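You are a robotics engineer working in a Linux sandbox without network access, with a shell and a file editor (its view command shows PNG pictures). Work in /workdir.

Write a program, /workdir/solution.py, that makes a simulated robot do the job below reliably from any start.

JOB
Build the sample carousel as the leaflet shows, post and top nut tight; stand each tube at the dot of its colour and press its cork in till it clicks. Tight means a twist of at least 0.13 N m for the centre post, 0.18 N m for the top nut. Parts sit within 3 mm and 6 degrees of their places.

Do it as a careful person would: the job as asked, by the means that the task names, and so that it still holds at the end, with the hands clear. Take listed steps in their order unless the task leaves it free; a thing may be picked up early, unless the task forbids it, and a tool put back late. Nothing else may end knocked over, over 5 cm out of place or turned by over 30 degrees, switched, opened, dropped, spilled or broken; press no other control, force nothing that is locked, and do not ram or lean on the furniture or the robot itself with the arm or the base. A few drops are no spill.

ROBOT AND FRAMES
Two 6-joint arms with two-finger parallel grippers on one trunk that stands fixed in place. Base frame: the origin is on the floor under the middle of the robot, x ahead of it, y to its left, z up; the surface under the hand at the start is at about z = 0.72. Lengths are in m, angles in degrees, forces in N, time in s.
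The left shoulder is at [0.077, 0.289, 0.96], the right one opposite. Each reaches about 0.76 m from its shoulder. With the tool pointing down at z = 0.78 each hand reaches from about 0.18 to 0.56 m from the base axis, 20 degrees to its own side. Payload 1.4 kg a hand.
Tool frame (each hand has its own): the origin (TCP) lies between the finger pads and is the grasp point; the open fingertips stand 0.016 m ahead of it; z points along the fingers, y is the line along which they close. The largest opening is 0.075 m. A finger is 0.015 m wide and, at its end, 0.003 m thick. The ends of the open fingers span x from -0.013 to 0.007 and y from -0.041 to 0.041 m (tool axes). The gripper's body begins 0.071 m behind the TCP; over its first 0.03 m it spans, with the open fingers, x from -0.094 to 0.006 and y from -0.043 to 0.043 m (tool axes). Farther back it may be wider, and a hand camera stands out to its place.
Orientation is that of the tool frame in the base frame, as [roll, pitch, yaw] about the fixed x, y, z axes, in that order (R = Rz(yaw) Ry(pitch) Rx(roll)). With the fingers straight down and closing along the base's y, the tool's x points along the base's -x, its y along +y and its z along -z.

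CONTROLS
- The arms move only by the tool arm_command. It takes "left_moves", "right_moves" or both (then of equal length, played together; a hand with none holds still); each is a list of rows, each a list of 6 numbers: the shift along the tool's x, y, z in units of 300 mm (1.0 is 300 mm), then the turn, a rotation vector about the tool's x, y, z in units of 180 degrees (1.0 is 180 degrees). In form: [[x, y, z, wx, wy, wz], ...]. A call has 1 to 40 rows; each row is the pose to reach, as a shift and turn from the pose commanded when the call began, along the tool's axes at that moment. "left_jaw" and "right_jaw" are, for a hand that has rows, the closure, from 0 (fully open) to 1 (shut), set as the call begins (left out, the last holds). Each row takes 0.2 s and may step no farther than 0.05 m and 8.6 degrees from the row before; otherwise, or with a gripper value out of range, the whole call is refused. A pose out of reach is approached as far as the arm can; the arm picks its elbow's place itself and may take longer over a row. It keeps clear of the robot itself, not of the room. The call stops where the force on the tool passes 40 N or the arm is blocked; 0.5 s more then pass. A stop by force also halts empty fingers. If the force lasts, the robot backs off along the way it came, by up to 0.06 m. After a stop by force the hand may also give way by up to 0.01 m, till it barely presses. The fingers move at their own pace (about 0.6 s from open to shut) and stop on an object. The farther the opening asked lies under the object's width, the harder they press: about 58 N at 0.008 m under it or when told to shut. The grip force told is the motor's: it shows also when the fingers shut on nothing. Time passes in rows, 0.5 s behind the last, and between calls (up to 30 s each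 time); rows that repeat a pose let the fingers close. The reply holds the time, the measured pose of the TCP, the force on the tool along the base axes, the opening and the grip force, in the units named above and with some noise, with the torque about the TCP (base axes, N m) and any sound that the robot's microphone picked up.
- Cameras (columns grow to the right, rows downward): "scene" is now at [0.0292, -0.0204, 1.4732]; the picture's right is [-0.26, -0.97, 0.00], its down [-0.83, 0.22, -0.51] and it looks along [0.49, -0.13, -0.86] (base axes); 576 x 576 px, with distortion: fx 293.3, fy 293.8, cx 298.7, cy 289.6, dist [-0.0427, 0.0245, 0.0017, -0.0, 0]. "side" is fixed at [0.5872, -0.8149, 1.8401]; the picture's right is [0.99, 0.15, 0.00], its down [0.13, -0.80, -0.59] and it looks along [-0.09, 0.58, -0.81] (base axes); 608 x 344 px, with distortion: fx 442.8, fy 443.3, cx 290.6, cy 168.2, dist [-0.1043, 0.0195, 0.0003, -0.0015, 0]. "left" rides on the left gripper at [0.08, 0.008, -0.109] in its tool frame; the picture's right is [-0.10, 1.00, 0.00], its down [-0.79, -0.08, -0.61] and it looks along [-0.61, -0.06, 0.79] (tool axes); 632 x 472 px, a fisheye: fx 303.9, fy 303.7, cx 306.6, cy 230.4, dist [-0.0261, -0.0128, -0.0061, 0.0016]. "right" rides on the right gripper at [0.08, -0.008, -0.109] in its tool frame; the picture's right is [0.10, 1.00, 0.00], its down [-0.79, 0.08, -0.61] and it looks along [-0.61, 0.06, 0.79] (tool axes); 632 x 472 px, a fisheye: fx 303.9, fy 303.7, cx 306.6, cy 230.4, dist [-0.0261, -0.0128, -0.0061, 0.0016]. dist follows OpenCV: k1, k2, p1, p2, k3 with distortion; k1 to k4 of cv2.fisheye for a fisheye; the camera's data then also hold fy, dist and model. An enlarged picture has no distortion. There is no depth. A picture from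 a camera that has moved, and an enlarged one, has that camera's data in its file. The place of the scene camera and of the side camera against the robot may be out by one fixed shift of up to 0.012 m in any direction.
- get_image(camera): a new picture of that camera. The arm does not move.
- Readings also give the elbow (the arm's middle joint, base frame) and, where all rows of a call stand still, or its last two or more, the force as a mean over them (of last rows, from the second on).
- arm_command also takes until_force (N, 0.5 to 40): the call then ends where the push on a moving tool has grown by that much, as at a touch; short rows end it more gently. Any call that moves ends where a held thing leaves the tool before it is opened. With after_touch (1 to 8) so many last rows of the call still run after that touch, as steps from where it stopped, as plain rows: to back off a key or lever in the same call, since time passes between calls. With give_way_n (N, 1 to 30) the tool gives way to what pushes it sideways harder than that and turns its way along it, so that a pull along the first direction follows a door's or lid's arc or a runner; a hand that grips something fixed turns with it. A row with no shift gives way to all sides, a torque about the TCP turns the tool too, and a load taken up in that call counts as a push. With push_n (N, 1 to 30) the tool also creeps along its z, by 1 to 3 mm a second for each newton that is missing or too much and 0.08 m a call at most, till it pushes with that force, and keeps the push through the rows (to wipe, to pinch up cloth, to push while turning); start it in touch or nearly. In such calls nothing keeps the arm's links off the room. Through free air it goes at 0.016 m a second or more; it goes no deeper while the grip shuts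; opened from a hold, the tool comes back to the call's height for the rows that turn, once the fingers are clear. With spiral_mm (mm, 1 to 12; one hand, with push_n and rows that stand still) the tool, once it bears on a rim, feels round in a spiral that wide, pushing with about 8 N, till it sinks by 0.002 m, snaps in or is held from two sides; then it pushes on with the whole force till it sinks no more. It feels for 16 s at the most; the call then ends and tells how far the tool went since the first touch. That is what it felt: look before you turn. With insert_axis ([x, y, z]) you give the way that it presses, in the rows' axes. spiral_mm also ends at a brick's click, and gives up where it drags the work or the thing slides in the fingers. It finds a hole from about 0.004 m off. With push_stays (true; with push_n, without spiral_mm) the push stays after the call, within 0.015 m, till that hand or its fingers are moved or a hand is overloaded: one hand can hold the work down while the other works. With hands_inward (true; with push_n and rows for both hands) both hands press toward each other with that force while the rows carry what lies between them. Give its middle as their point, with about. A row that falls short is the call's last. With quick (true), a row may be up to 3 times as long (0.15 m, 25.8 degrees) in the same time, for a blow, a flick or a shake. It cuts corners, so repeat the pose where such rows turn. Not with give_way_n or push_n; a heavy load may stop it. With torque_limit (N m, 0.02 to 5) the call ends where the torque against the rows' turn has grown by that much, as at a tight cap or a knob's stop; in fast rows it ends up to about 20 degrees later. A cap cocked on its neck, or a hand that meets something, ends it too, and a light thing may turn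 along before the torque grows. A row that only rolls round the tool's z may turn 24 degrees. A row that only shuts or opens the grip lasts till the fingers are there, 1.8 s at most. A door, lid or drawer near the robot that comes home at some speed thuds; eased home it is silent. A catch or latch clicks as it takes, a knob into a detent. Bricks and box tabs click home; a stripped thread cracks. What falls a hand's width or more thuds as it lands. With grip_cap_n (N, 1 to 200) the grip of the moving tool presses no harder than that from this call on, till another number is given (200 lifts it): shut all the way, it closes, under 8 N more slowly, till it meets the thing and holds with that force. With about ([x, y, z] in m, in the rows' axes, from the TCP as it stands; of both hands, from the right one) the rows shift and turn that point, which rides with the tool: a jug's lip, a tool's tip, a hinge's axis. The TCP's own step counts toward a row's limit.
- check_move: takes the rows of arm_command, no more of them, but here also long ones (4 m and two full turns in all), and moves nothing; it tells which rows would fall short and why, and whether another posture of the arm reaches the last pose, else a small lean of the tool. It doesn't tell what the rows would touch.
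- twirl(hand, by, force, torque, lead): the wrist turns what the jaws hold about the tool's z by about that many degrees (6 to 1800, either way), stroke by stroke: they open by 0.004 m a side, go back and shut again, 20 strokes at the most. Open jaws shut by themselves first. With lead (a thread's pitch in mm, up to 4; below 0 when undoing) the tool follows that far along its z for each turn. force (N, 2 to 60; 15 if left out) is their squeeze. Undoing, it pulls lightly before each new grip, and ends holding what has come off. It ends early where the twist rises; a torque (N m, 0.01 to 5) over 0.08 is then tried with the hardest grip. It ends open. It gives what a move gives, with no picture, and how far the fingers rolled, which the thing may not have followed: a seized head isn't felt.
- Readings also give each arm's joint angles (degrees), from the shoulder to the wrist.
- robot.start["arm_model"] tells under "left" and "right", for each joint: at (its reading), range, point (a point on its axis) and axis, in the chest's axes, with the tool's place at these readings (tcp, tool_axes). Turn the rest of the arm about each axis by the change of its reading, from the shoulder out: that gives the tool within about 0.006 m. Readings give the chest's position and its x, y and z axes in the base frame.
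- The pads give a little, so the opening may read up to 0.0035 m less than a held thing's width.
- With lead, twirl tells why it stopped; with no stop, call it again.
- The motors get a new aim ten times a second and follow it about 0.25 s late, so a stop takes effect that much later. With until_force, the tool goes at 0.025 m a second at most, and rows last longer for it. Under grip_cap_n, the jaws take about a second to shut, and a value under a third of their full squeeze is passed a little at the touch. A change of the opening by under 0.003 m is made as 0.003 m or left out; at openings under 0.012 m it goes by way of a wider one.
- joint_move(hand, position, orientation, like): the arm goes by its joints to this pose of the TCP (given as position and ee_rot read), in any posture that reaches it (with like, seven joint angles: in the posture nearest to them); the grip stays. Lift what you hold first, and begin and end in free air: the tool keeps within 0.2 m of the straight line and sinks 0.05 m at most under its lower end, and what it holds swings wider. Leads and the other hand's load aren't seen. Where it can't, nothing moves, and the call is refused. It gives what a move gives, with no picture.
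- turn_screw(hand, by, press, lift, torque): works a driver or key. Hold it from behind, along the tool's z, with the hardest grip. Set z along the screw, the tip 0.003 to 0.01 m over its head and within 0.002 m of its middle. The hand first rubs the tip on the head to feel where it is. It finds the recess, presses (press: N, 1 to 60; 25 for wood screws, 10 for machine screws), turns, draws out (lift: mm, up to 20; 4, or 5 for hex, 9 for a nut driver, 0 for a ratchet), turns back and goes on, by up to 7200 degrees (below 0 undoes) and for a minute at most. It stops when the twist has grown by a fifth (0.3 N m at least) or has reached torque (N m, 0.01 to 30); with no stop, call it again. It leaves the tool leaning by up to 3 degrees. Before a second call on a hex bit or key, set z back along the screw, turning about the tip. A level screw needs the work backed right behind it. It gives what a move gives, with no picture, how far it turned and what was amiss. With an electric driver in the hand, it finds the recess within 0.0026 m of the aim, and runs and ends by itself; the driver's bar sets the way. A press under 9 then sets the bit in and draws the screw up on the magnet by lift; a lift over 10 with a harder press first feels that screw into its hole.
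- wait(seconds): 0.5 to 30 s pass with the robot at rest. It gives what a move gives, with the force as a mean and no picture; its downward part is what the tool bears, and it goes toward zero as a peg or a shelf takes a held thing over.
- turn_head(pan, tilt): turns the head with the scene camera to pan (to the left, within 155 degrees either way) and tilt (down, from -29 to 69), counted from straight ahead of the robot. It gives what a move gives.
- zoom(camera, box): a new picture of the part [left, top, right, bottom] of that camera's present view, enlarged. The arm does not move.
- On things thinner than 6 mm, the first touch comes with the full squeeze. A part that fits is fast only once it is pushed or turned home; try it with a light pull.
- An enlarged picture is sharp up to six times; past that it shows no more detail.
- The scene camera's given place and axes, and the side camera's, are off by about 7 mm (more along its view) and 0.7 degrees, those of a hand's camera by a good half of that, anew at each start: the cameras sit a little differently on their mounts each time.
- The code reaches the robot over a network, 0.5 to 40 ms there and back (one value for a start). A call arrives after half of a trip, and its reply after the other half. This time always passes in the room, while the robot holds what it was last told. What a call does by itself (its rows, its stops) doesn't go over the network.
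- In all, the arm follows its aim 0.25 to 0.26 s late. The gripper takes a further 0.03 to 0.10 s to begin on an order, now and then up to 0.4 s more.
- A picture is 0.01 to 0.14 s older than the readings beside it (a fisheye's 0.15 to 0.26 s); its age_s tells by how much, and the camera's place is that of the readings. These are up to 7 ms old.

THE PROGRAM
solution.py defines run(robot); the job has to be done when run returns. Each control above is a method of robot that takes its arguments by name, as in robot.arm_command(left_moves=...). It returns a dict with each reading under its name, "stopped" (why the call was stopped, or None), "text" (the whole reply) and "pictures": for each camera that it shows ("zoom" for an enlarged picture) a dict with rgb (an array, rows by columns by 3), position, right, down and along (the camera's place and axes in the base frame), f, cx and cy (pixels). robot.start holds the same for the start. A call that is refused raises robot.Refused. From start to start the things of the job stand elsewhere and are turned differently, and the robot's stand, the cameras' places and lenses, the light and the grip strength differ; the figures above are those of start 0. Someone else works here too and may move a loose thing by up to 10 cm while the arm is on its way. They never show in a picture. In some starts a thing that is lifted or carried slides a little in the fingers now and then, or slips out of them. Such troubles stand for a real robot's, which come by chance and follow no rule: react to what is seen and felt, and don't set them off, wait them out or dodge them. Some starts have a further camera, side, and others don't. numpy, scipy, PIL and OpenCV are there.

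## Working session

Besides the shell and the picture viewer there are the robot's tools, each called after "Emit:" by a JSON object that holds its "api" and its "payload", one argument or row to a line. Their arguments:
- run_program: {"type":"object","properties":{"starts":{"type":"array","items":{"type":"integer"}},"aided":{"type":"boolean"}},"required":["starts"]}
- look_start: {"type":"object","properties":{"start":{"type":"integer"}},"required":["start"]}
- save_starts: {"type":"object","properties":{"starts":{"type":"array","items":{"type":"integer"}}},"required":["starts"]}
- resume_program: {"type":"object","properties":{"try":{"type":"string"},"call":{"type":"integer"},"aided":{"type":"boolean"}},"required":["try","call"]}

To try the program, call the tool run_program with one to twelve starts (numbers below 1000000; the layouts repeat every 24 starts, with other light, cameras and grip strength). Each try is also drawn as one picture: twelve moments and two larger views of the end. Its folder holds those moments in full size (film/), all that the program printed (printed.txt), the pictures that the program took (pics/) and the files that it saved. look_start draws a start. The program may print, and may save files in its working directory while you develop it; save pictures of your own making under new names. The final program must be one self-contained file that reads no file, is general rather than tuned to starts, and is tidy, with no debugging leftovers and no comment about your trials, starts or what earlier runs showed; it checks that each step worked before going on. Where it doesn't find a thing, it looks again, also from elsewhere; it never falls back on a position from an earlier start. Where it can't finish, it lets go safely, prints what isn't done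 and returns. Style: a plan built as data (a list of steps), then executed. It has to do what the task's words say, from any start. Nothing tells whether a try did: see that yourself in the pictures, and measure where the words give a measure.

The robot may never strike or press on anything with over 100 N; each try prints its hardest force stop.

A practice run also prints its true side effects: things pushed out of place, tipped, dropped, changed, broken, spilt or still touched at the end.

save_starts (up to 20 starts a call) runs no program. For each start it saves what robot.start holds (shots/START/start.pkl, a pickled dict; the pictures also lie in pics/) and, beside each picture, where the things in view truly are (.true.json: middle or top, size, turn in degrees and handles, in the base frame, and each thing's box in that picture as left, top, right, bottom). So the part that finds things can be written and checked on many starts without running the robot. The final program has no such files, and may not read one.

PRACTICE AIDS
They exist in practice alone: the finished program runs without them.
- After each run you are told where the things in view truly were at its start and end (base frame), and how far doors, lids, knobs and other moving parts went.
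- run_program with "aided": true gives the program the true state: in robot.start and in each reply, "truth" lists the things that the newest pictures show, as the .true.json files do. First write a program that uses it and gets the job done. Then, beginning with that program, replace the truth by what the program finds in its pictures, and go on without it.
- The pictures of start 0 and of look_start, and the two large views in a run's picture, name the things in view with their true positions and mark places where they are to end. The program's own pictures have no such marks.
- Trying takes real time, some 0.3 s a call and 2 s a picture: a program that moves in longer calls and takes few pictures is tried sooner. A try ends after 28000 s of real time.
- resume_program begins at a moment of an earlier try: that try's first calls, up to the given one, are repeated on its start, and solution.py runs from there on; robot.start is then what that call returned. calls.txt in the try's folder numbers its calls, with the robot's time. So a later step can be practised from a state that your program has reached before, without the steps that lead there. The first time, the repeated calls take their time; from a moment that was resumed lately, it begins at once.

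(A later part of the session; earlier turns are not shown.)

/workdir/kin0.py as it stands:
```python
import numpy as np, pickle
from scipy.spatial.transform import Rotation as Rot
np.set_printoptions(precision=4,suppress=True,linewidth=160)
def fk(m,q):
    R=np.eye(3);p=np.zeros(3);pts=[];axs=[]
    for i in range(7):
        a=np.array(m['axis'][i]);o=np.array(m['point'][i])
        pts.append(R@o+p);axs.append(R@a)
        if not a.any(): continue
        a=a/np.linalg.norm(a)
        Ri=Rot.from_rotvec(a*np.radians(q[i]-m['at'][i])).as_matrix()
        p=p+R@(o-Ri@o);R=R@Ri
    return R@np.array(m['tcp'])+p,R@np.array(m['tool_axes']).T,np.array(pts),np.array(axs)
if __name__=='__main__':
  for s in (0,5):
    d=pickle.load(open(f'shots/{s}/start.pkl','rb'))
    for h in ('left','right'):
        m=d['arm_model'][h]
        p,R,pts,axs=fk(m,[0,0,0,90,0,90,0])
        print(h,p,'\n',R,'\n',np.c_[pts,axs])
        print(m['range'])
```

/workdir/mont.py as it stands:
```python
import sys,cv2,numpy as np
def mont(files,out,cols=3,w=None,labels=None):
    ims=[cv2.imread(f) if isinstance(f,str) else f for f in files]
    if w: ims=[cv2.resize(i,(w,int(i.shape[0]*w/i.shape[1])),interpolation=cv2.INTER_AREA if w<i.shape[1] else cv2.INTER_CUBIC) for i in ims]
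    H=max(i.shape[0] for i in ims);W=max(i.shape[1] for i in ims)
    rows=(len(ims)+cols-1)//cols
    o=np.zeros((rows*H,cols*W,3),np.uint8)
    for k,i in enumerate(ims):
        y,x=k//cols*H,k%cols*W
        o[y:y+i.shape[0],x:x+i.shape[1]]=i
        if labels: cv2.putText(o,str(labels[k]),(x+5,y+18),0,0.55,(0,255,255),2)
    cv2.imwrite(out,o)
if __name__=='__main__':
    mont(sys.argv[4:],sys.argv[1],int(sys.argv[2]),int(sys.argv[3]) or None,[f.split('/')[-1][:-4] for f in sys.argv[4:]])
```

```bash
cd /workdir
mkdir -p dev; cat > dev/core.py <<'E'
import numpy as np, cv2, pickle, json
from scipy.spatial.transform import Rotation as Rot
np.set_printoptions(precision=4,suppress=True,linewidth=160)
Z=np.array([0,0,1.])
def unit(v): return np.asarray(v,float)/np.linalg.norm(v)
def rotv(v): return cv2.Rodrigues(np.asarray(v,float))[0]
def logR(R): return Rot.from_matrix(R).as_rotvec()
def frame(R=None,p=None):
    T=np.eye(4)
    if R is not None: T[:3,:3]=R
    if p is not None: T[:3,3]=p
    return T
def inv(T): return frame(T[:3,:3].T,-T[:3,:3].T@T[:3,3])
def ap(T,P): return np.asarray(P)@T[:3,:3].T+T[:3,3]
def rz(d): return rotv([0,0,np.radians(d)])
def ry(d): return rotv([0,np.radians(d),0])
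def rx(d): return rotv([np.radians(d),0,0])
def tool_R(az,tilt=0,roll=0):
    """tool z leans by tilt from straight down toward azimuth az; tool x (camera side) is back/below at roll 0"""
    return rz(az)@ry(-tilt)@np.diag([-1.,1,-1])@rz(roll)
def read_T(r,h): return frame(Rot.from_euler('xyz',r[h+'_ee_rot'],degrees=True).as_matrix(),r[h+'_position'])
LIM=np.array([[-148,173],[-88,118],[2,175],[-88,88],[2,178],[-118,118]],float)
def ik(h,T):
    s=1 if h=='left' else -1
    R=T[:3,:3]; W=T[:3,3]-0.1663*R[:,2]-0.044*R[:,0]-[0.06,0.3*s,0.96]
    az=np.arctan2(W[1],W[0]); Rl=rotv([0,0,-az])@R; z=Rl[:,2]
    a5=np.arcsin(np.clip(z[1],-1,1)); pit=np.arctan2(-z[2],z[0])
    r=np.hypot(W[0],W[1])-0.02-0.074*np.cos(pit); hh=W[2]+0.074*np.sin(pit)
    d=np.hypot(r,hh); a,b=0.264,np.hypot(.245,.06)
    c=(a*a+d*d-b*b)/(2*a*d)
    if abs(c)>1: return None
    q2=np.pi/2-np.arctan2(hh,r)-np.arccos(c)
    e=np.array([r-a*np.sin(q2),hh-a*np.cos(q2)])
    fp=-np.arctan2(e[1],e[0])+np.arctan2(.06,.245)
    q3=fp-q2+np.pi/2; q4=pit-fp
    M=(rotv([0,pit,0])@rotv([0,0,a5])).T@Rl
    a6=np.arctan2(M[2,1],M[1,1])
    q=np.degrees([-s*az,q2,q3,q4,np.pi/2+s*a5,-s*a6])
    q[3]=(q[3]+180)%360-180
    return q
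def fk(h,q,all=False):
    s=1 if h=='left' else -1
    q=np.radians(q)
    T=frame(rotv([0,0,-s*q[0]]),[0.06,0.3*s,0.96]); Ts=[T]
    T=T@frame(rotv([0,q[1],0]),[.02,0,0]);Ts.append(T)
    T=T@frame(rotv([0,q[2]-np.pi/2,0]),[0,0,.264]);Ts.append(T)
    T=T@frame(rotv([0,q[3],0]),[.245,0,.06]);Ts.append(T)
    T=T@frame(rotv([0,0,s*(q[4]-np.pi/2)]),[.074,0,0]);Ts.append(T)
    T=T@frame(rotv([-s*q[5],0,0]),[.0353,0,0]);Ts.append(T)
    T=T@frame(np.array([[0,0,1.],[0,1,0],[-1,0,0]]),[.131,0,-.044]);Ts.append(T)
    return Ts if all else T
def margin(h,T):
    q=ik(h,T)
    if q is None: return -99
    m=min((q-LIM[:,0]).min(),(LIM[:,1]-q).min())
    return min(m,q[2]-13.8)
def q6(r,h): return np.delete(np.array(r[h+'_joint angles']),2)
class Arm:
    def __init__(s,robot,h,r=None):
        s.robot,s.h=robot,h; s.r=r or robot.start; s.cmd=read_T(s.r,h)
    @property
    def T(s): return read_T(s.r,s.h)
    def rows(s,Ts):
        out=[]
        for T in Ts:
            D=inv(s.cmd)@T; out.append([float(v) for v in np.r_[D[:3,3]/0.3,logR(D[:3,:3])/np.pi]])
        return out
    def play(s,Ts,**kw):
        for i in range(0,len(Ts),40):
            c=Ts[i:i+40]
            s.r=s.robot.arm_command(**{s.h+'_moves':s.rows(c)},**{(s.h+'_jaw' if k=='jaw' else k):v for k,v in kw.items()})
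            s.cmd=c[-1]
            if s.r['stopped']:
                s.cmd=s.T; break
        return s.r
    def line(s,A,B,step=0.04,turn=8):
        w=logR(A[:3,:3].T@B[:3,:3]); d=B[:3,3]-A[:3,3]
        n=max(1,int(np.ceil(max(np.linalg.norm(d)/step,np.degrees(np.linalg.norm(w))/turn))))
        return [frame(A[:3,:3]@rotv(w*k/n),A[:3,3]+d*k/n) for k in range(1,n+1)]
    def go(s,*Bs,step=0.04,turn=8,hold=0,**kw):
        Ts=[];A=s.cmd
        for B in Bs: Ts+=s.line(A,B,step,turn);A=B
        return s.play(Ts+[Ts[-1]]*hold,**kw)
def cam_T(p): return frame(np.c_[p['right'],p['down'],p['along']],p['position'])
def project(p,Pc):
    """camera-frame points to pixels"""
    Pc=np.asarray(Pc,float); x=Pc[...,0]/Pc[...,2]; y=Pc[...,1]/Pc[...,2]
    m=p.get('model')
    if m=='fisheye':
        r=np.hypot(Pc[...,0],Pc[...,1])+1e-12; th=np.arctan2(r,Pc[...,2]); k=p['dist']
        d=th*(1+k[0]*th**2+k[1]*th**4+k[2]*th**6+k[3]*th**8); x=Pc[...,0]*d/r; y=Pc[...,1]*d/r
    elif m=='radial':
        k=p['dist']; r2=x*x+y*y; g=1+k[0]*r2+k[1]*r2**2+k[4]*r2**3
        x,y=x*g+2*k[2]*x*y+k[3]*(r2+2*x*x),y*g+k[2]*(r2+2*y*y)+2*k[3]*x*y
    return np.stack([p['f']*x+p['cx'],p.get('fy',p['f'])*y+p['cy']],-1)
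def zoom_box(lens,camT,P,minside=40):
    uv=project(lens,ap(inv(camT),P)); lo,hi=uv.min(0),uv.max(0); c=(lo+hi)/2; s=max(minside,(hi-lo).max())/2
    H,W=lens['rgb'].shape[:2]
    return [int(max(0,c[0]-s)),int(max(0,c[1]-s)),int(min(W,c[0]+s)),int(min(H,c[1]+s))]
def circle(c,r,n=24):
    a=np.linspace(0,2*np.pi,n,endpoint=False); return np.asarray(c)+r*np.c_[np.cos(a),np.sin(a),0*a]
def truth(r,name): return [t for t in r['truth'] if t['name']==name]
def load_pic(path):
    p=json.load(open(path[:-4]+'.json')); p['rgb']=cv2.imread(path)[...,::-1].copy(); return p
E
cd dev; python3 -c "
from core import *
for s in (0,3,5):
  d=pickle.load(open(f'../shots/{s}/start.pkl','rb'))
  for h in ('left','right'):
    print(ik(h,read_T(d,h)),q6(d,h),np.abs(fk(h,q6(d,h))-read_T(d,h)).max())
    print((inv(read_T(d,h))@cam_T(d['pictures'][h]))[:3].ravel())
import sys; sys.path.insert(0,'..')
import kin0
for h in ('left','right'):
  q=np.array([20,30,60,20,50,40.]); p,R,_,_=kin0.fk(d['arm_model'][h],np.insert(q,2,0)); T=fk(h,q); print(p+[0,0,.96]-T[:3,3],np.abs(R-T[:3,:3]).max(),ik(h,T))
"
cd ..; cat > solution.py <<'E'
import sys; sys.path.insert(0,'/workdir/dev')
from core import *
def run(robot):
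    r=robot.start; b=truth(r,'carousel base')[0]; c=np.array(b['centre']); c[2]=0.74
    rng=np.random.default_rng(1); log=[]
    arms={h:Arm(robot,h) for h in ('left','right')}
    park={h:frame(tool_R(0,0),[0.22,0.33*s,0.98]) for h,s in (('left',1),('right',-1))}
    arms['left'].go(park['left'])
    for h in ('right','left'):
        a=arms[h]; lens=robot.start['pictures'][h]; X=inv(read_T(robot.start,h))@cam_T(lens)
        az0=np.degrees(np.arctan2(c[1]-(0.3 if h=='left' else -0.3),c[0]-0.06))
        n=0
        while n<30:
            R=tool_R(az0+rng.uniform(-50,50),rng.uniform(-15,50),rng.uniform(-40,40))
            # camera looks at the base with a ray that passes above the fingers
            ray=R@unit([rng.uniform(-0.35,0.1),rng.uniform(-.2,.2),1]); d=rng.uniform(0.25,0.42)
            T=frame(R,c-ray*d-R@X[:3,3])
            if T[2,3]<0.87 or T[2,3]>1.05 or T[0,3]<0.2 or T[0,3]>0.45: continue
            if min(margin(h,x) for x in a.line(a.cmd,T))<5: continue
            a.go(T,hold=2); n+=1
            if a.r['stopped']: print(a.r['stopped'])
            z=robot.zoom(camera=h,box=zoom_box(lens,a.T@X,circle(c,0.115)))
            log.append(dict(h=h,r={k:v for k,v in a.r.items() if k!='truth'},cmd=T,pic=z['pictures']['zoom']))
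        a.go(park[h])
    pickle.dump(dict(log=log,base=b),open('log.pkl','wb'))
E
```

```text
[32.1829 17.9963 92.8966 69.3086 89.7563 31.9827] [32.2 18.  92.9 69.3 89.8 32. ] 0.0006348456187895929
[-0.0984 -0.7873 -0.6088  0.0803  0.9952 -0.0782 -0.0598  0.0086 -0.0006 -0.6116  0.7911 -0.1092]
[25.6105  7.1612 86.7889 86.0104 89.6862 25.6109] [25.6  7.2 86.8 86.  89.7 25.7] 0.0017415269008979868
[ 0.0958 -0.7874 -0.6089  0.0809  0.9954  0.0758  0.0587 -0.0086 -0.0001 -0.6117  0.7911 -0.1099]
[27.2212  9.0381 94.9834 76.0268 90.3125 27.2216] [27.2  9.  95.  76.  90.3 27.2] 0.0006480437721270702
[-0.0986 -0.7859 -0.6104  0.0806  0.9952 -0.0773 -0.0611  0.0074  0.0009 -0.6135  0.7897 -0.1092]
[34.57   22.1647 87.0993 70.3499 90.1446 34.5692] [34.6 22.2 87.1 70.3 90.1 34.6] 0.0007823709162849126
[ 0.0969 -0.7863 -0.6101  0.0794  0.9953  0.0765  0.0595 -0.0086 -0.0001 -0.6131  0.79   -0.1095]
[-25.4148   5.8432  90.2273  83.5912  90.725  -25.0169] [-25.4   5.8  90.2  83.6  90.7 -25. ] 0.0011641687364746234
[-0.0983 -0.7874 -0.6086  0.0806  0.9951 -0.0779 -0.06    0.007  -0.0001 -0.6114  0.7912 -0.1091]
[25.718   6.77   93.1401 80.0028 89.82   25.8181] [25.7  6.8 93.1 80.  89.8 25.8] 0.0004116639751765268
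[ 0.0962 -0.7873 -0.609   0.079   0.9953  0.0756  0.0595 -0.0082 -0.0007 -0.6119  0.7909 -0.11  ]
[ 0.     -0.0001 -0.    ] 0.00014011668937730093 [20. 30. 60. 20. 50. 40.]
[ 0.      0.0001 -0.0001] 8.685063951299754e-05 [20. 30. 60. 20. 50. 40.]
```

Emit:
{"api": "run_program", "payload": {
  "starts": [7,6,14],
  "aided": true
}}

```text
start 7: the program ran to its end; ended at 141 s after 123 calls; force stops 0; side effects: none; picture: runs/006_start7/film.png
truly, at the start (base frame, m): carousel base middle [0.425, -0.05, 0.736], turned -90.0 degrees; tube disc middle [0.403, -0.34, 0.729], turned -76.0 degrees; mint tube middle [0.463, 0.16, 0.771], turned -90.0 degrees; chamomile tube middle [0.323, 0.224, 0.767], turned 13.0 degrees; hibiscus tube middle [0.501, 0.203, 0.767], turned 157.0 degrees; lavender tube middle [0.381, 0.345, 0.767], turned 8.0 degrees; marigold tube middle [0.439, 0.363, 0.767], turned 145.0 degrees; cornflower tube middle [0.463, 0.11, 0.771], turned -90.0 degrees; rose tube middle [0.301, 0.058, 0.767], turned 109.0 degrees; centre post middle [0.425, -0.2, 0.731], turned -62.0 degrees; top nut middle [0.365, -0.211, 0.737], turned -73.0 degrees; cork middle [0.265, 0.128, 0.733], turned 24.0 degrees; cork middle [0.349, 0.075, 0.733], turned -1.0 degrees; cork middle [0.262, 0.003, 0.733], turned 111.0 degrees; cork middle [0.299, -0.05, 0.733], turned -84.0 degrees; cork middle [0.251, -0.138, 0.733], turned 15.0 degrees
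truly, at the end (base frame, m): carousel base middle [0.425, -0.05, 0.736], turned -90.0 degrees; tube disc middle [0.403, -0.34, 0.729], turned -76.0 degrees; mint tube middle [0.463, 0.16, 0.771], turned -90.0 degrees; chamomile tube middle [0.323, 0.224, 0.767], turned 13.0 degrees; hibiscus tube middle [0.501, 0.203, 0.767], turned 157.0 degrees; lavender tube middle [0.381, 0.345, 0.767], turned 8.0 degrees; marigold tube middle [0.439, 0.363, 0.767], turned 145.0 degrees; cornflower tube middle [0.463, 0.11, 0.771], turned -90.0 degrees; rose tube middle [0.301, 0.058, 0.767], turned 109.0 degrees; centre post middle [0.425, -0.2, 0.731], turned -62.0 degrees; top nut middle [0.365, -0.211, 0.737], turned -73.0 degrees; cork middle [0.265, 0.128, 0.733], turned 24.0 degrees; cork middle [0.349, 0.075, 0.733], turned -1.0 degrees; cork middle [0.262, 0.003, 0.733], turned 111.0 degrees; cork middle [0.299, -0.05, 0.733], turned -84.0 degrees; cork middle [0.251, -0.138, 0.733], turned 15.0 degrees

start 6: the program ran to its end; ended at 139 s after 123 calls; force stops 0; side effects: none; picture: runs/006_start6/film.png
truly, at the start (base frame, m): carousel base middle [0.425, -0.05, 0.736], turned -90.0 degrees; tube disc middle [0.425, -0.336, 0.729], turned -101.0 degrees; mint tube middle [0.488, 0.175, 0.771], turned -87.0 degrees; chamomile tube middle [0.36, 0.124, 0.767], turned -65.0 degrees; hibiscus tube middle [0.485, 0.225, 0.771], turned -87.0 degrees; lavender tube middle [0.367, 0.311, 0.767], turned -89.0 degrees; marigold tube middle [0.298, 0.297, 0.767], turned -116.0 degrees; cornflower tube middle [0.49, 0.125, 0.771], turned -87.0 degrees; rose tube middle [0.433, 0.147, 0.771], turned -87.0 degrees; centre post middle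 [0.475, -0.195, 0.731], turned -22.0 degrees; top nut middle [0.289, -0.119, 0.737], turned -80.0 degrees; cork middle [0.264, 0.238, 0.733], turned 136.0 degrees; cork middle [0.296, 0.09, 0.733], turned 124.0 degrees; cork middle [0.35, 0.076, 0.733], turned -180.0 degrees; cork middle [0.282, 0.002, 0.733], turned -87.0 degrees; cork middle [0.272, -0.066, 0.733], turned -121.0 degrees
truly, at the end (base frame, m): carousel base middle [0.425, -0.05, 0.736], turned -90.0 degrees; tube disc middle [0.425, -0.336, 0.729], turned -101.0 degrees; mint tube middle [0.488, 0.175, 0.771], turned -87.0 degrees; chamomile tube middle [0.36, 0.124, 0.767], turned -65.0 degrees; hibiscus tube middle [0.485, 0.225, 0.771], turned -87.0 degrees; lavender tube middle [0.367, 0.311, 0.767], turned -89.0 degrees; marigold tube middle [0.298, 0.297, 0.767], turned -116.0 degrees; cornflower tube middle [0.49, 0.125, 0.771], turned -87.0 degrees; rose tube middle [0.433, 0.147, 0.771], turned -87.0 degrees; centre post middle [0.475, -0.195, 0.731], turned -22.0 degrees; top nut middle [0.289, -0.119, 0.737], turned -80.0 degrees; cork middle [0.264, 0.238, 0.733], turned 136.0 degrees; cork middle [0.296, 0.09, 0.733], turned 124.0 degrees; cork middle [0.35, 0.076, 0.733], turned -180.0 degrees; cork middle [0.282, 0.002, 0.733], turned -87.0 degrees; cork middle [0.272, -0.066, 0.733], turned -121.0 degrees

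start 14: the program ran to its end; ended at 143 s after 123 calls; force stops 0; side effects: none; picture: runs/006_start14/film.png
truly, at the start (base frame, m): carousel base middle [0.475, 0.0, 0.736], turned -90.0 degrees; tube disc middle [0.452, -0.308, 0.729], turned -101.0 degrees; mint tube middle [0.511, 0.201, 0.771], turned -91.0 degrees; chamomile tube middle [0.397, 0.25, 0.767], turned 162.0 degrees; hibiscus tube middle [0.512, 0.251, 0.771], turned -91.0 degrees; lavender tube middle [0.369, 0.335, 0.767], turned 144.0 degrees; marigold tube middle [0.49, 0.358, 0.767], turned 106.0 degrees; cornflower tube middle [0.51, 0.151, 0.771], turned -91.0 degrees; rose tube middle [0.382, 0.163, 0.767], turned 150.0 degrees; centre post middle [0.492, -0.145, 0.731], turned 145.0 degrees; top nut middle [0.406, -0.157, 0.737], turned 174.0 degrees; cork middle [0.302, 0.204, 0.733], turned -122.0 degrees; cork middle [0.325, 0.147, 0.733], turned -77.0 degrees; cork middle [0.322, 0.065, 0.733], turned -74.0 degrees; cork middle [0.336, -0.028, 0.733], turned -83.0 degrees; cork middle [0.347, -0.093, 0.733], turned -14.0 degrees
truly, at the end (base frame, m): carousel base middle [0.475, 0.0, 0.736], turned -90.0 degrees; tube disc middle [0.452, -0.308, 0.729], turned -101.0 degrees; mint tube middle [0.511, 0.201, 0.771], turned -91.0 degrees; chamomile tube middle [0.397, 0.25, 0.767], turned 162.0 degrees; hibiscus tube middle [0.512, 0.251, 0.771], turned -91.0 degrees; lavender tube middle [0.369, 0.335, 0.767], turned 144.0 degrees; marigold tube middle [0.49, 0.358, 0.767], turned 106.0 degrees; cornflower tube middle [0.51, 0.151, 0.771], turned -91.0 degrees; rose tube middle [0.382, 0.163, 0.767], turned 150.0 degrees; centre post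 middle [0.492, -0.145, 0.731], turned 145.0 degrees; top nut middle [0.406, -0.157, 0.737], turned 174.0 degrees; cork middle [0.302, 0.204, 0.733], turned -122.0 degrees; cork middle [0.325, 0.147, 0.733], turned -77.0 degrees; cork middle [0.322, 0.065, 0.733], turned -74.0 degrees; cork middle [0.336, -0.028, 0.733], turned -83.0 degrees; cork middle [0.347, -0.093, 0.733], turned -14.0 degrees
```

```bash
cd /workdir; ls runs
```

```text
003_start7
004_start14
005_start7
006_start14
006_start6
006_start7
```

```bash
cd /workdir; stat -c '%n %w %y' runs/006*/solution.py runs/006*/log.pkl | cut -c1-110; python3 mont.py v/a.png 5 380 $(ls runs/006_start7/pics/*zoom.png | awk 'NR%4==1')
```

```text
runs/006_start14/solution.py 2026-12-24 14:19:04.051968408 +0000 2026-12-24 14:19:04.054776340 +0000
runs/006_start6/solution.py 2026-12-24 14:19:04.903968439 +0000 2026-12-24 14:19:04.907423729 +0000
runs/006_start7/solution.py 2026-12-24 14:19:04.643968430 +0000 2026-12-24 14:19:04.648244414 +0000
runs/006_start14/log.pkl 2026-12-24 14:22:58.924555820 +0000 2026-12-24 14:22:58.975976995 +0000
runs/006_start6/log.pkl 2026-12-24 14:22:48.780888975 +0000 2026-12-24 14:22:48.855976625 +0000
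runs/006_start7/log.pkl 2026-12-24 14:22:48.563976614 +0000 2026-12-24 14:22:48.727976620 +0000
```

View /workdir/v/a.png

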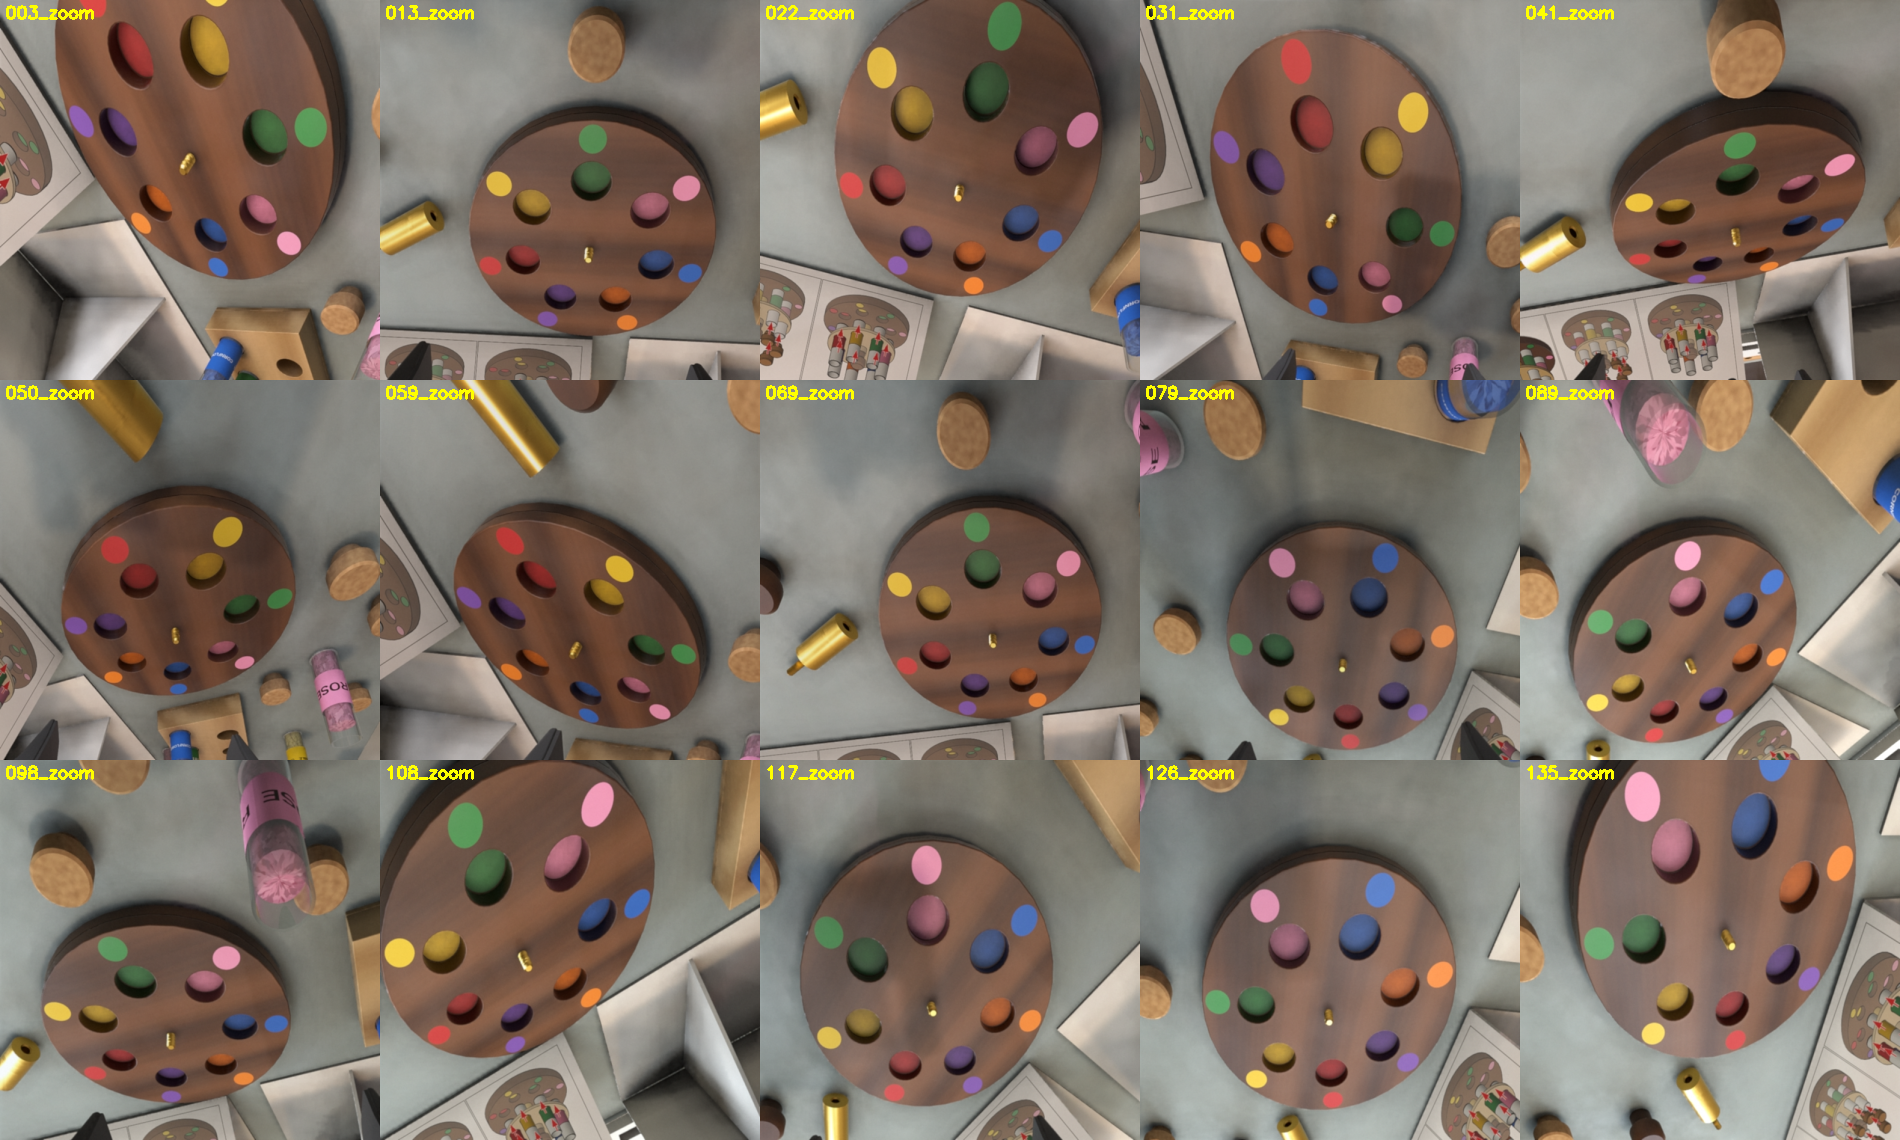

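```bash
cd /workdir/dev; cat > vis0.py <<'E'
from core import *
from scipy.optimize import least_squares
COL=['green','yellow','red','purple','orange','blue','pink']
ANG=np.arange(7)*2*np.pi/7
DIRS=np.c_[np.cos(ANG),np.sin(ANG),0*ANG]
def hueclass(rgb):
    hsv=cv2.cvtColor(cv2.GaussianBlur(rgb,(0,0),1),cv2.COLOR_RGB2HSV_FULL).astype(float)
    h=hsv[...,0]*360/256; s=hsv[...,1]/255; v=hsv[...,2]/255
    return [ (h>90)&(h<160)&(s>.25)&(v>.3),(h>38)&(h<60)&(s>.45)&(v>.5),((h>350)|(h<8))&(s>.5)&(v>.55),(h>255)&(h<295)&(s>.25)&(v>.4),(h>18)&(h<32)&(s>.58)&(v>.7),(h>200)&(h<240)&(s>.35)&(v>.45),(h>315)&(h<350)&(s>.2)&(s<.45)&(v>.65)]
def profiles(img,uv,n,half,step=0.5):
    t=np.arange(-half,half+1e-6,step)
    P=(uv[:,None]+t[None,:,None]*n[:,None]).astype(np.float32)
    ok=(P[...,0].min(1)>=0)&(P[...,1].min(1)>=0)&(P[...,0].max(1)<img.shape[1]-1)&(P[...,1].max(1)<img.shape[0]-1)
    return t,cv2.remap(img,P[...,0],P[...,1],cv2.INTER_LINEAR),ok
def edges(img,uv,n,half):
    t,pr,ok=profiles(img,uv,n,half+1)
    g=np.linalg.norm(pr[:,2:]-pr[:,:-2],axis=2); t=t[1:-1]
    k=np.clip(np.argmax(g*np.exp(-.5*(t/half)**2),1),1,len(t)-2); i=np.arange(len(k))
    a,b,c=g[i,k-1],g[i,k],g[i,k+1]
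    d=np.clip(.5*(a-c)/np.minimum(a-2*b+c,-1e-6),-1,1)
    return t[k]+.5*d,b*ok
def fit(pic,model,x,halves=(8,4,2),img=None):
    if img is None: img=cv2.GaussianBlur(pic['rgb'].astype(np.float32),(0,0),1.0)
    for half in halves:
        P,Q=model(x); uv=project(pic,P); tg=project(pic,Q)-uv
        n=np.c_[tg[:,1],-tg[:,0]]; n/=np.linalg.norm(n,axis=1)[:,None]
        d,g=edges(img,uv,n,half); w=(g>3)*1.
        e=uv+d[:,None]*n
        s=least_squares(lambda x:w*((project(pic,model(x)[0])-e)*n).sum(1),x,loss='cauchy',f_scale=half/6,x_scale='jac',diff_step=None,max_nfev=15)
        x=s.x
    return x,s.fun[w>0],e
def rings(cs,rs,n=24):
    a=np.linspace(0,2*np.pi,n,endpoint=False); u=np.c_[np.cos(a),np.sin(a),0*a]; v=np.c_[-np.sin(a),np.cos(a),0*a]
    P=np.concatenate([c+r*u for c,r in zip(cs,rs)]); return P,P+1e-4*np.tile(v,(len(cs),1))
def base_init(pic,c):
    C=cam_T(pic); cands=[]
    for k,m in enumerate(hueclass(pic['rgb'])):
        m=cv2.morphologyEx(m.astype(np.uint8),cv2.MORPH_OPEN,np.ones((3,3)))
        n,l,st,ce=cv2.connectedComponentsWithStats(m)
        for i in range(1,n):
            if st[i,4]<100: continue
            d=C[:3,:3]@[(ce[i,0]-pic['cx'])/pic['f'],(ce[i,1]-pic['cy'])/pic['f'],1]
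            P=C[:3,3]+d*(0.74-C[2,3])/d[2]
            if np.linalg.norm(P-c)<0.13: cands.append((k,P,ce[i]))
    best=None
    for k,P,_ in cands:
        for l,Q,_ in cands:
            if l<=k: continue
            a=(Q-P); b=0.0785*(DIRS[l]-DIRS[k]); s=complex(*a[:2])/complex(*b[:2])
            if abs(abs(s)-1)>0.15: continue
            pred=[complex(*P[:2])+s*complex(*(0.0785*(DIRS[j]-DIRS[k]))[:2]) for j in range(7)]
            mt={}
            for j,R,uv in cands:
                e=abs(complex(*R[:2])-pred[j])
                if e<0.010 and e<mt.get(j,(1,))[0]: mt[j]=(e,uv)
            sc=sum(1-e/0.02 for e,_ in mt.values())
            if best is None or sc>best[0]: best=(sc,mt)
    if best is None or len(best[1])<4: return None
    mt=best[1]; K=np.array([[pic['f'],0,pic['cx']],[0,pic['f'],pic['cy']],[0,0,1]])
    ok,rv,tv=cv2.solvePnP(np.array([0.0785*DIRS[j] for j in mt]),np.array([mt[j][1] for j in mt]),K,None,flags=cv2.SOLVEPNP_IPPE)
    return np.r_[rv.ravel(),tv.ravel()]
E
cat > t1.py <<'E'
from vis0 import *
import sys
out={}
for s in (7,6,14):
    D=pickle.load(open(f'../runs/006_start{s}/log.pkl','rb')); c=np.array(D['base']['centre']);c[2]=.74
    res=[]
    for L in D['log']:
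        pic=L['pic']; x=base_init(pic,c)
        if x is None: continue
        def model(x):
            g=x[6:] if len(x)>6 else [.0085]
            P,Q=rings(0.0785*DIRS,[g[0]]*7)
            if len(g)>1:
                P2,Q2=rings(g[1]*DIRS,[g[2]]*7); P3,Q3=rings([np.zeros(3)],[g[3]],72); P=np.r_[P,P2,P3];Q=np.r_[Q,Q2,Q3]
            T=frame(rotv(x[:3]),x[3:6]); return ap(T,P),ap(T,Q)
        x,r,e=fit(pic,model,np.r_[x,.0085])
        y,r2,e=fit(pic,model,np.r_[x,.052,.0135,.09],(5,3,2))
        res.append(dict(h=L['h'],r=L['r'],cmd=L['cmd'],camT=cam_T(pic),x=x,y=y,rms=np.median(np.abs(r)),rms2=np.median(np.abs(r2))))
    print(s,len(res),np.median([r['y'][6:] for r in res],0)*1000,np.std([r['y'][6:] for r in res],0)*1000,np.median([r['rms'] for r in res]),np.max([r['rms'] for r in res]),np.median([r['rms2'] for r in res]))
    print(np.median(np.abs([r['y'][:6]-r['x'][:6] for r in res]),0)*1000)
    out[s]=dict(res=res,base=D['base'])
pickle.dump(out,open('t1.pkl','wb'))
E
python3 t1.py
```

```text
7 60 [ 8.4975 51.7088 13.1442 89.0342] [0.0206 0.1609 0.1729 0.468 ] 0.07584325030388493 0.11183581711651262 0.35071686669640706
[0.3587 0.833  1.3503 0.0364 0.1015 0.0272]
6 60 [ 8.4874 51.6874 13.1564 88.9377] [0.0283 0.1581 0.1683 0.4704] 0.07713067583806972 0.11024722678698405 0.329868653283927
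[0.34   0.7783 1.6014 0.0569 0.095  0.0353]
14 60 [ 8.467  51.6855 13.1567 89.0004] [0.0305 0.1404 0.1367 0.402 ] 0.06613459829287627 0.09718853912110262 0.32091611530273034
[0.4068 0.9197 1.2492 0.0482 0.1822 0.054 ]
```

```bash
cd /workdir/dev; cat > t2.py <<'E'
from core import *
from scipy.optimize import least_squares
D=pickle.load(open('t1.pkl','rb'))
def gtorque(h,q):
    Ts=fk(h,q,True)
    coms=[(1,[0,0,.132],1.47),(2,[.12,0,.055],.98),(3,[.055,0,.05],.47),(4,[0,0,0.0],.4),(5,[.04,0,0],.7)]
    ax=[2,1,1,1,2,0]; tau=np.zeros(6); s=1 if h=='left' else -1
    sg=[-s,1,1,1,s,-s]
    for j in range(6):
        for l,c,m in coms:
            if l>=j: tau[j]+=sg[j]*Ts[j][:3,ax[j]]@np.cross(ap(Ts[l],c)-Ts[j][:3,3],[0,0,-9.81*m])
    return tau
if __name__=='__main__':
  for s,d in D.items():
    b=d['base']; B=frame(rz(b['yaw']-90),[*b['centre'][:2],.74])
    for h in ('right','left'):
        R=[r for r in d['res'] if r['h']==h]
        X0=inv(read_T(R[0]['r'],h))@R[0]['camT']
        X0=np.mean([inv(read_T(r['r'],h))@r['camT'] for r in R],0); X0[:3,:3]=Rot.from_matrix(X0[:3,:3]).as_matrix()
        qs=[ik(h,r['camT']@inv(X0)) for r in R]; taus=np.array([gtorque(h,q) for q in qs])
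        dq=np.sign(np.diff([qs[0]]+qs,axis=0))
        M=[frame(rotv(r['x'][:3]),r['x'][3:6]) for r in R]
        E=[(B@inv(m))@inv(r['camT']) for m,r in zip(M,R)]
        e=np.array([np.r_[((B@inv(m)@inv(X0))[:3,3]-(r['camT']@inv(X0))[:3,3])*1000,np.degrees(logR(x[:3,:3]))] for x,m,r in zip(E,M,R)])
        print(s,h,'raw mean',e.mean(0),'std',e.std(0))
        for mode in (0,1,2,3):
            def res(p):
                X=X0@frame(rotv(p[:3]),p[3:6]); Bb=B@frame(rotv([0,0,p[6]]),p[7:10]); o=[]
                for q,t,m,sd in zip(qs,taus,M,dq):
                    qq=q+p[11:17]+(mode>0)*p[17:23]*t+(mode>1)*p[23:29]*np.tanh(t/0.05)+(mode>2)*p[29:35]*sd
                    m=m.copy(); m[:3,3]*=1+p[10]
                    Er=inv(fk(h,qq)@X)@Bb@inv(m)
                    o.append(np.r_[Er[:3,3]*1000,np.degrees(logR(Er[:3,:3]))*4])
                return np.r_[np.ravel(o),p[6]*100,p[7:9]*3000,p[9]*1000,p[11:]*0.1]
            so=least_squares(res,np.zeros(35),x_scale='jac'); p=so.x
            print('  mode',mode,'rms',so.fun[:6*len(R)].reshape(-1,6).std(0)/[1,1,1,4,4,4])
            if mode>1: print('    cam',np.degrees(p[:3]).round(2),(p[3:6]*1e3).round(1),'scale',p[10].round(4),'off',p[11:17].round(2),'k',p[17:23].round(2),'bl',p[23:29].round(2),'dir',p[29:35].round(2))
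E
python3 t2.py
```

```text
7 right raw mean [ 4.8775 -3.0509 -4.7094 -2.4673  0.9357  1.2574] std [1.6613 4.5962 1.0698 0.6448 0.3058 0.2047]
  mode 0 rms [1.0298 1.673  0.6351 0.1605 0.1274 0.1264]
  mode 1 rms [1.1011 1.3247 0.6411 0.1921 0.143  0.1627]
  mode 2 rms [1.0982 1.324  0.6032 0.1936 0.1328 0.1629]
    cam [ 0.2   0.97 -1.23] [-5.7  4.6  3.3] scale 0.011 off [-0.1   0.58 -1.21  0.82  0.74  0.  ] k [-0.   -0.06  0.4  -0.19 -1.51  0.  ] bl [ 0.    0.58 -1.21  0.82  0.19  0.  ] dir [0. 0. 0. 0. 0. 0.]
  mode 3 rms [0.8932 1.2297 0.5614 0.1798 0.1492 0.1337]
    cam [ 0.19  1.06 -1.25] [-6.   4.3  3.3] scale 0.0091 off [-0.1   0.61 -1.16  0.78  0.75  0.  ] k [ 0.   -0.05  0.35 -0.07 -1.13 -0.  ] bl [-0.    0.61 -1.15  0.78  0.13 -0.  ] dir [-0.14  0.04  0.15  0.12 -0.04 -0.11]
7 left raw mean [ 16.3714   4.0343 -14.0502   4.2888   1.2165  -3.1134] std [5.5832 7.286  2.3197 1.1178 0.5855 0.2726]
  mode 0 rms [1.689  2.0605 0.9176 0.2088 0.1663 0.1639]
  mode 1 rms [1.6989 1.8513 0.9003 0.2535 0.1659 0.1851]
  mode 2 rms [1.7013 1.8519 0.8965 0.2528 0.1673 0.184 ]
    cam [ 0.21 -2.71  2.96] [12.4  0.5 15.7] scale 0.0092 off [-0.97  1.04 -0.46  1.46  0.32  0.  ] k [-0.   -0.06  0.01 -0.01 -0.35  0.  ] bl [-0.    1.03 -0.46  1.46  0.03  0.  ] dir [0. 0. 0. 0. 0. 0.]
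  mode 3 rms [1.4752 1.7963 0.8737 0.2561 0.1516 0.1747]
    cam [ 0.07 -2.71  2.96] [12.4  1.3 15.4] scale 0.0077 off [-0.99  1.25 -0.88  1.51  0.35 -0.  ] k [ 0.   -0.09  0.13 -0.08 -0.14 -0.  ] bl [-0.    1.25 -0.88  1.51  0.09  0.  ] dir [-0.17  0.1   0.03  0.05 -0.03  0.02]
6 right raw mean [ 3.0707 -6.8451 -5.2255  1.0298  2.001  -2.903 ] std [1.4635 2.1669 1.102  0.5969 0.6055 0.4612]
  mode 0 rms [0.5187 0.5323 0.4406 0.0717 0.093  0.0731]
  mode 1 rms [0.5175 0.5354 0.3735 0.0721 0.0785 0.0666]
  mode 2 rms [0.5126 0.5331 0.3578 0.0713 0.0708 0.0674]
    cam [ 0.04 -1.99  2.79] [ 1.2 -0.8  0.1] scale 0.0086 off [-0.85 -0.03 -0.29  0.28 -0.69 -0.  ] k [-0.    0.02  0.13  0.22 -0.12 -0.  ] bl [-0.   -0.03 -0.29  0.28  0.12  0.  ] dir [0. 0. 0. 0. 0. 0.]
  mode 3 rms [0.3982 0.4997 0.3592 0.0638 0.0538 0.054 ]
    cam [ 0.03 -1.95  2.77] [ 1.  -0.9  0.2] scale 0.0075 off [-0.86 -0.02 -0.3   0.26 -0.69  0.  ] k [-0.    0.02  0.12  0.24  0.2   0.  ] bl [ 0.   -0.02 -0.3   0.26  0.08 -0.  ] dir [-0.08 -0.    0.05  0.04 -0.01 -0.04]
6 left raw mean [ 1.8813  1.1834 -8.7974  1.6462 -0.3337 -1.2037] std [1.6347 1.6208 0.7101 0.3078 0.2094 0.1564]
  mode 0 rms [0.7022 0.8247 0.4445 0.0721 0.1374 0.0948]
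  mode 1 rms [0.6623 0.8274 0.4151 0.0731 0.1181 0.0994]
  mode 2 rms [0.6668 0.8254 0.4081 0.0743 0.1182 0.0966]
    cam [-0.18 -1.25  1.17] [ 2.9 -4.9  2.4] scale 0.0078 off [ 0.12  0.2  -0.05  0.3   0.85 -0.  ] k [ 0.   -0.   -0.02  0.28  0.22  0.  ] bl [-0.    0.2  -0.05  0.3   0.07  0.  ] dir [0. 0. 0. 0. 0. 0.]
  mode 3 rms [0.5732 0.7685 0.3917 0.0733 0.1112 0.0905]
    cam [-0.24 -1.24  1.17] [ 2.9 -4.6  2.1] scale 0.0076 off [ 0.11  0.29 -0.28  0.33  0.86  0.  ] k [ 0.   -0.01  0.04  0.26  0.36 -0.  ] bl [ 0.    0.29 -0.28  0.33  0.08 -0.  ] dir [-0.08  0.03  0.04  0.04 -0.03  0.  ]
14 right raw mean [ 1.2736 -1.6666 -1.7207 -0.2768  0.3755  2.2198] std [1.1133 3.234  1.7933 0.8501 0.6451 0.286 ]
  mode 0 rms [0.8313 1.0858 0.5117 0.1123 0.1844 0.1051]
  mode 1 rms [0.7954 0.8983 0.5272 0.0961 0.1739 0.1097]
  mode 2 rms [0.7914 0.8941 0.5307 0.0979 0.1712 0.1077]
    cam [-0.4   1.44 -1.94] [-7.7  2.2  0.4] scale 0.0073 off [-0.38 -0.3  -0.24  0.14 -1.39  0.  ] k [-0.    0.06  0.12  0.27  0.09  0.  ] bl [ 0.   -0.3  -0.24  0.14  0.11  0.  ] dir [0. 0. 0. 0. 0. 0.]
  mode 3 rms [0.699  0.8457 0.4248 0.089  0.1616 0.096 ]
    cam [-0.41  1.47 -1.95] [-7.9  2.3  0.2] scale 0.0058 off [-0.38 -0.22 -0.31  0.14 -1.38  0.  ] k [-0.    0.06  0.14  0.22  0.35  0.  ] bl [ 0.   -0.22 -0.31  0.14  0.1  -0.  ] dir [-0.1  -0.01 -0.03 -0.02 -0.01 -0.08]
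14 left raw mean [-6.1719 -6.0836  6.8085 -1.7265 -3.6451  0.8179] std [2.0708 2.7257 2.1161 0.8062 0.2035 0.2461]
  mode 0 rms [1.493  2.4972 0.6225 0.1298 0.137  0.1453]
  mode 1 rms [1.5127 1.4094 0.8629 0.2064 0.1564 0.1644]
  mode 2 rms [1.5121 1.408  0.8709 0.206  0.1555 0.163 ]
    cam [-0.72  0.63 -0.63] [-2.5  0.5 -5.6] scale 0.0039 off [ 1.47 -1.54  2.26 -1.62  1.8  -0.  ] k [ 0.    0.14 -0.52  0.47  0.06 -0.  ] bl [-0.   -1.54  2.26 -1.62  0.06  0.  ] dir [0. 0. 0. 0. 0. 0.]
  mode 3 rms [1.4163 1.3839 0.8769 0.1984 0.1245 0.2029]
    cam [-0.69  0.61 -0.58] [-2.4  0.4 -5.6] scale 0.0026 off [ 1.46 -1.46  2.55 -1.77  1.78 -0.  ] k [-0.    0.13 -0.61  0.66  0.01 -0.  ] bl [ 0.   -1.47  2.55 -1.77  0.06  0.  ] dir [-0.04 -0.   -0.1  -0.03 -0.02 -0.08]
```

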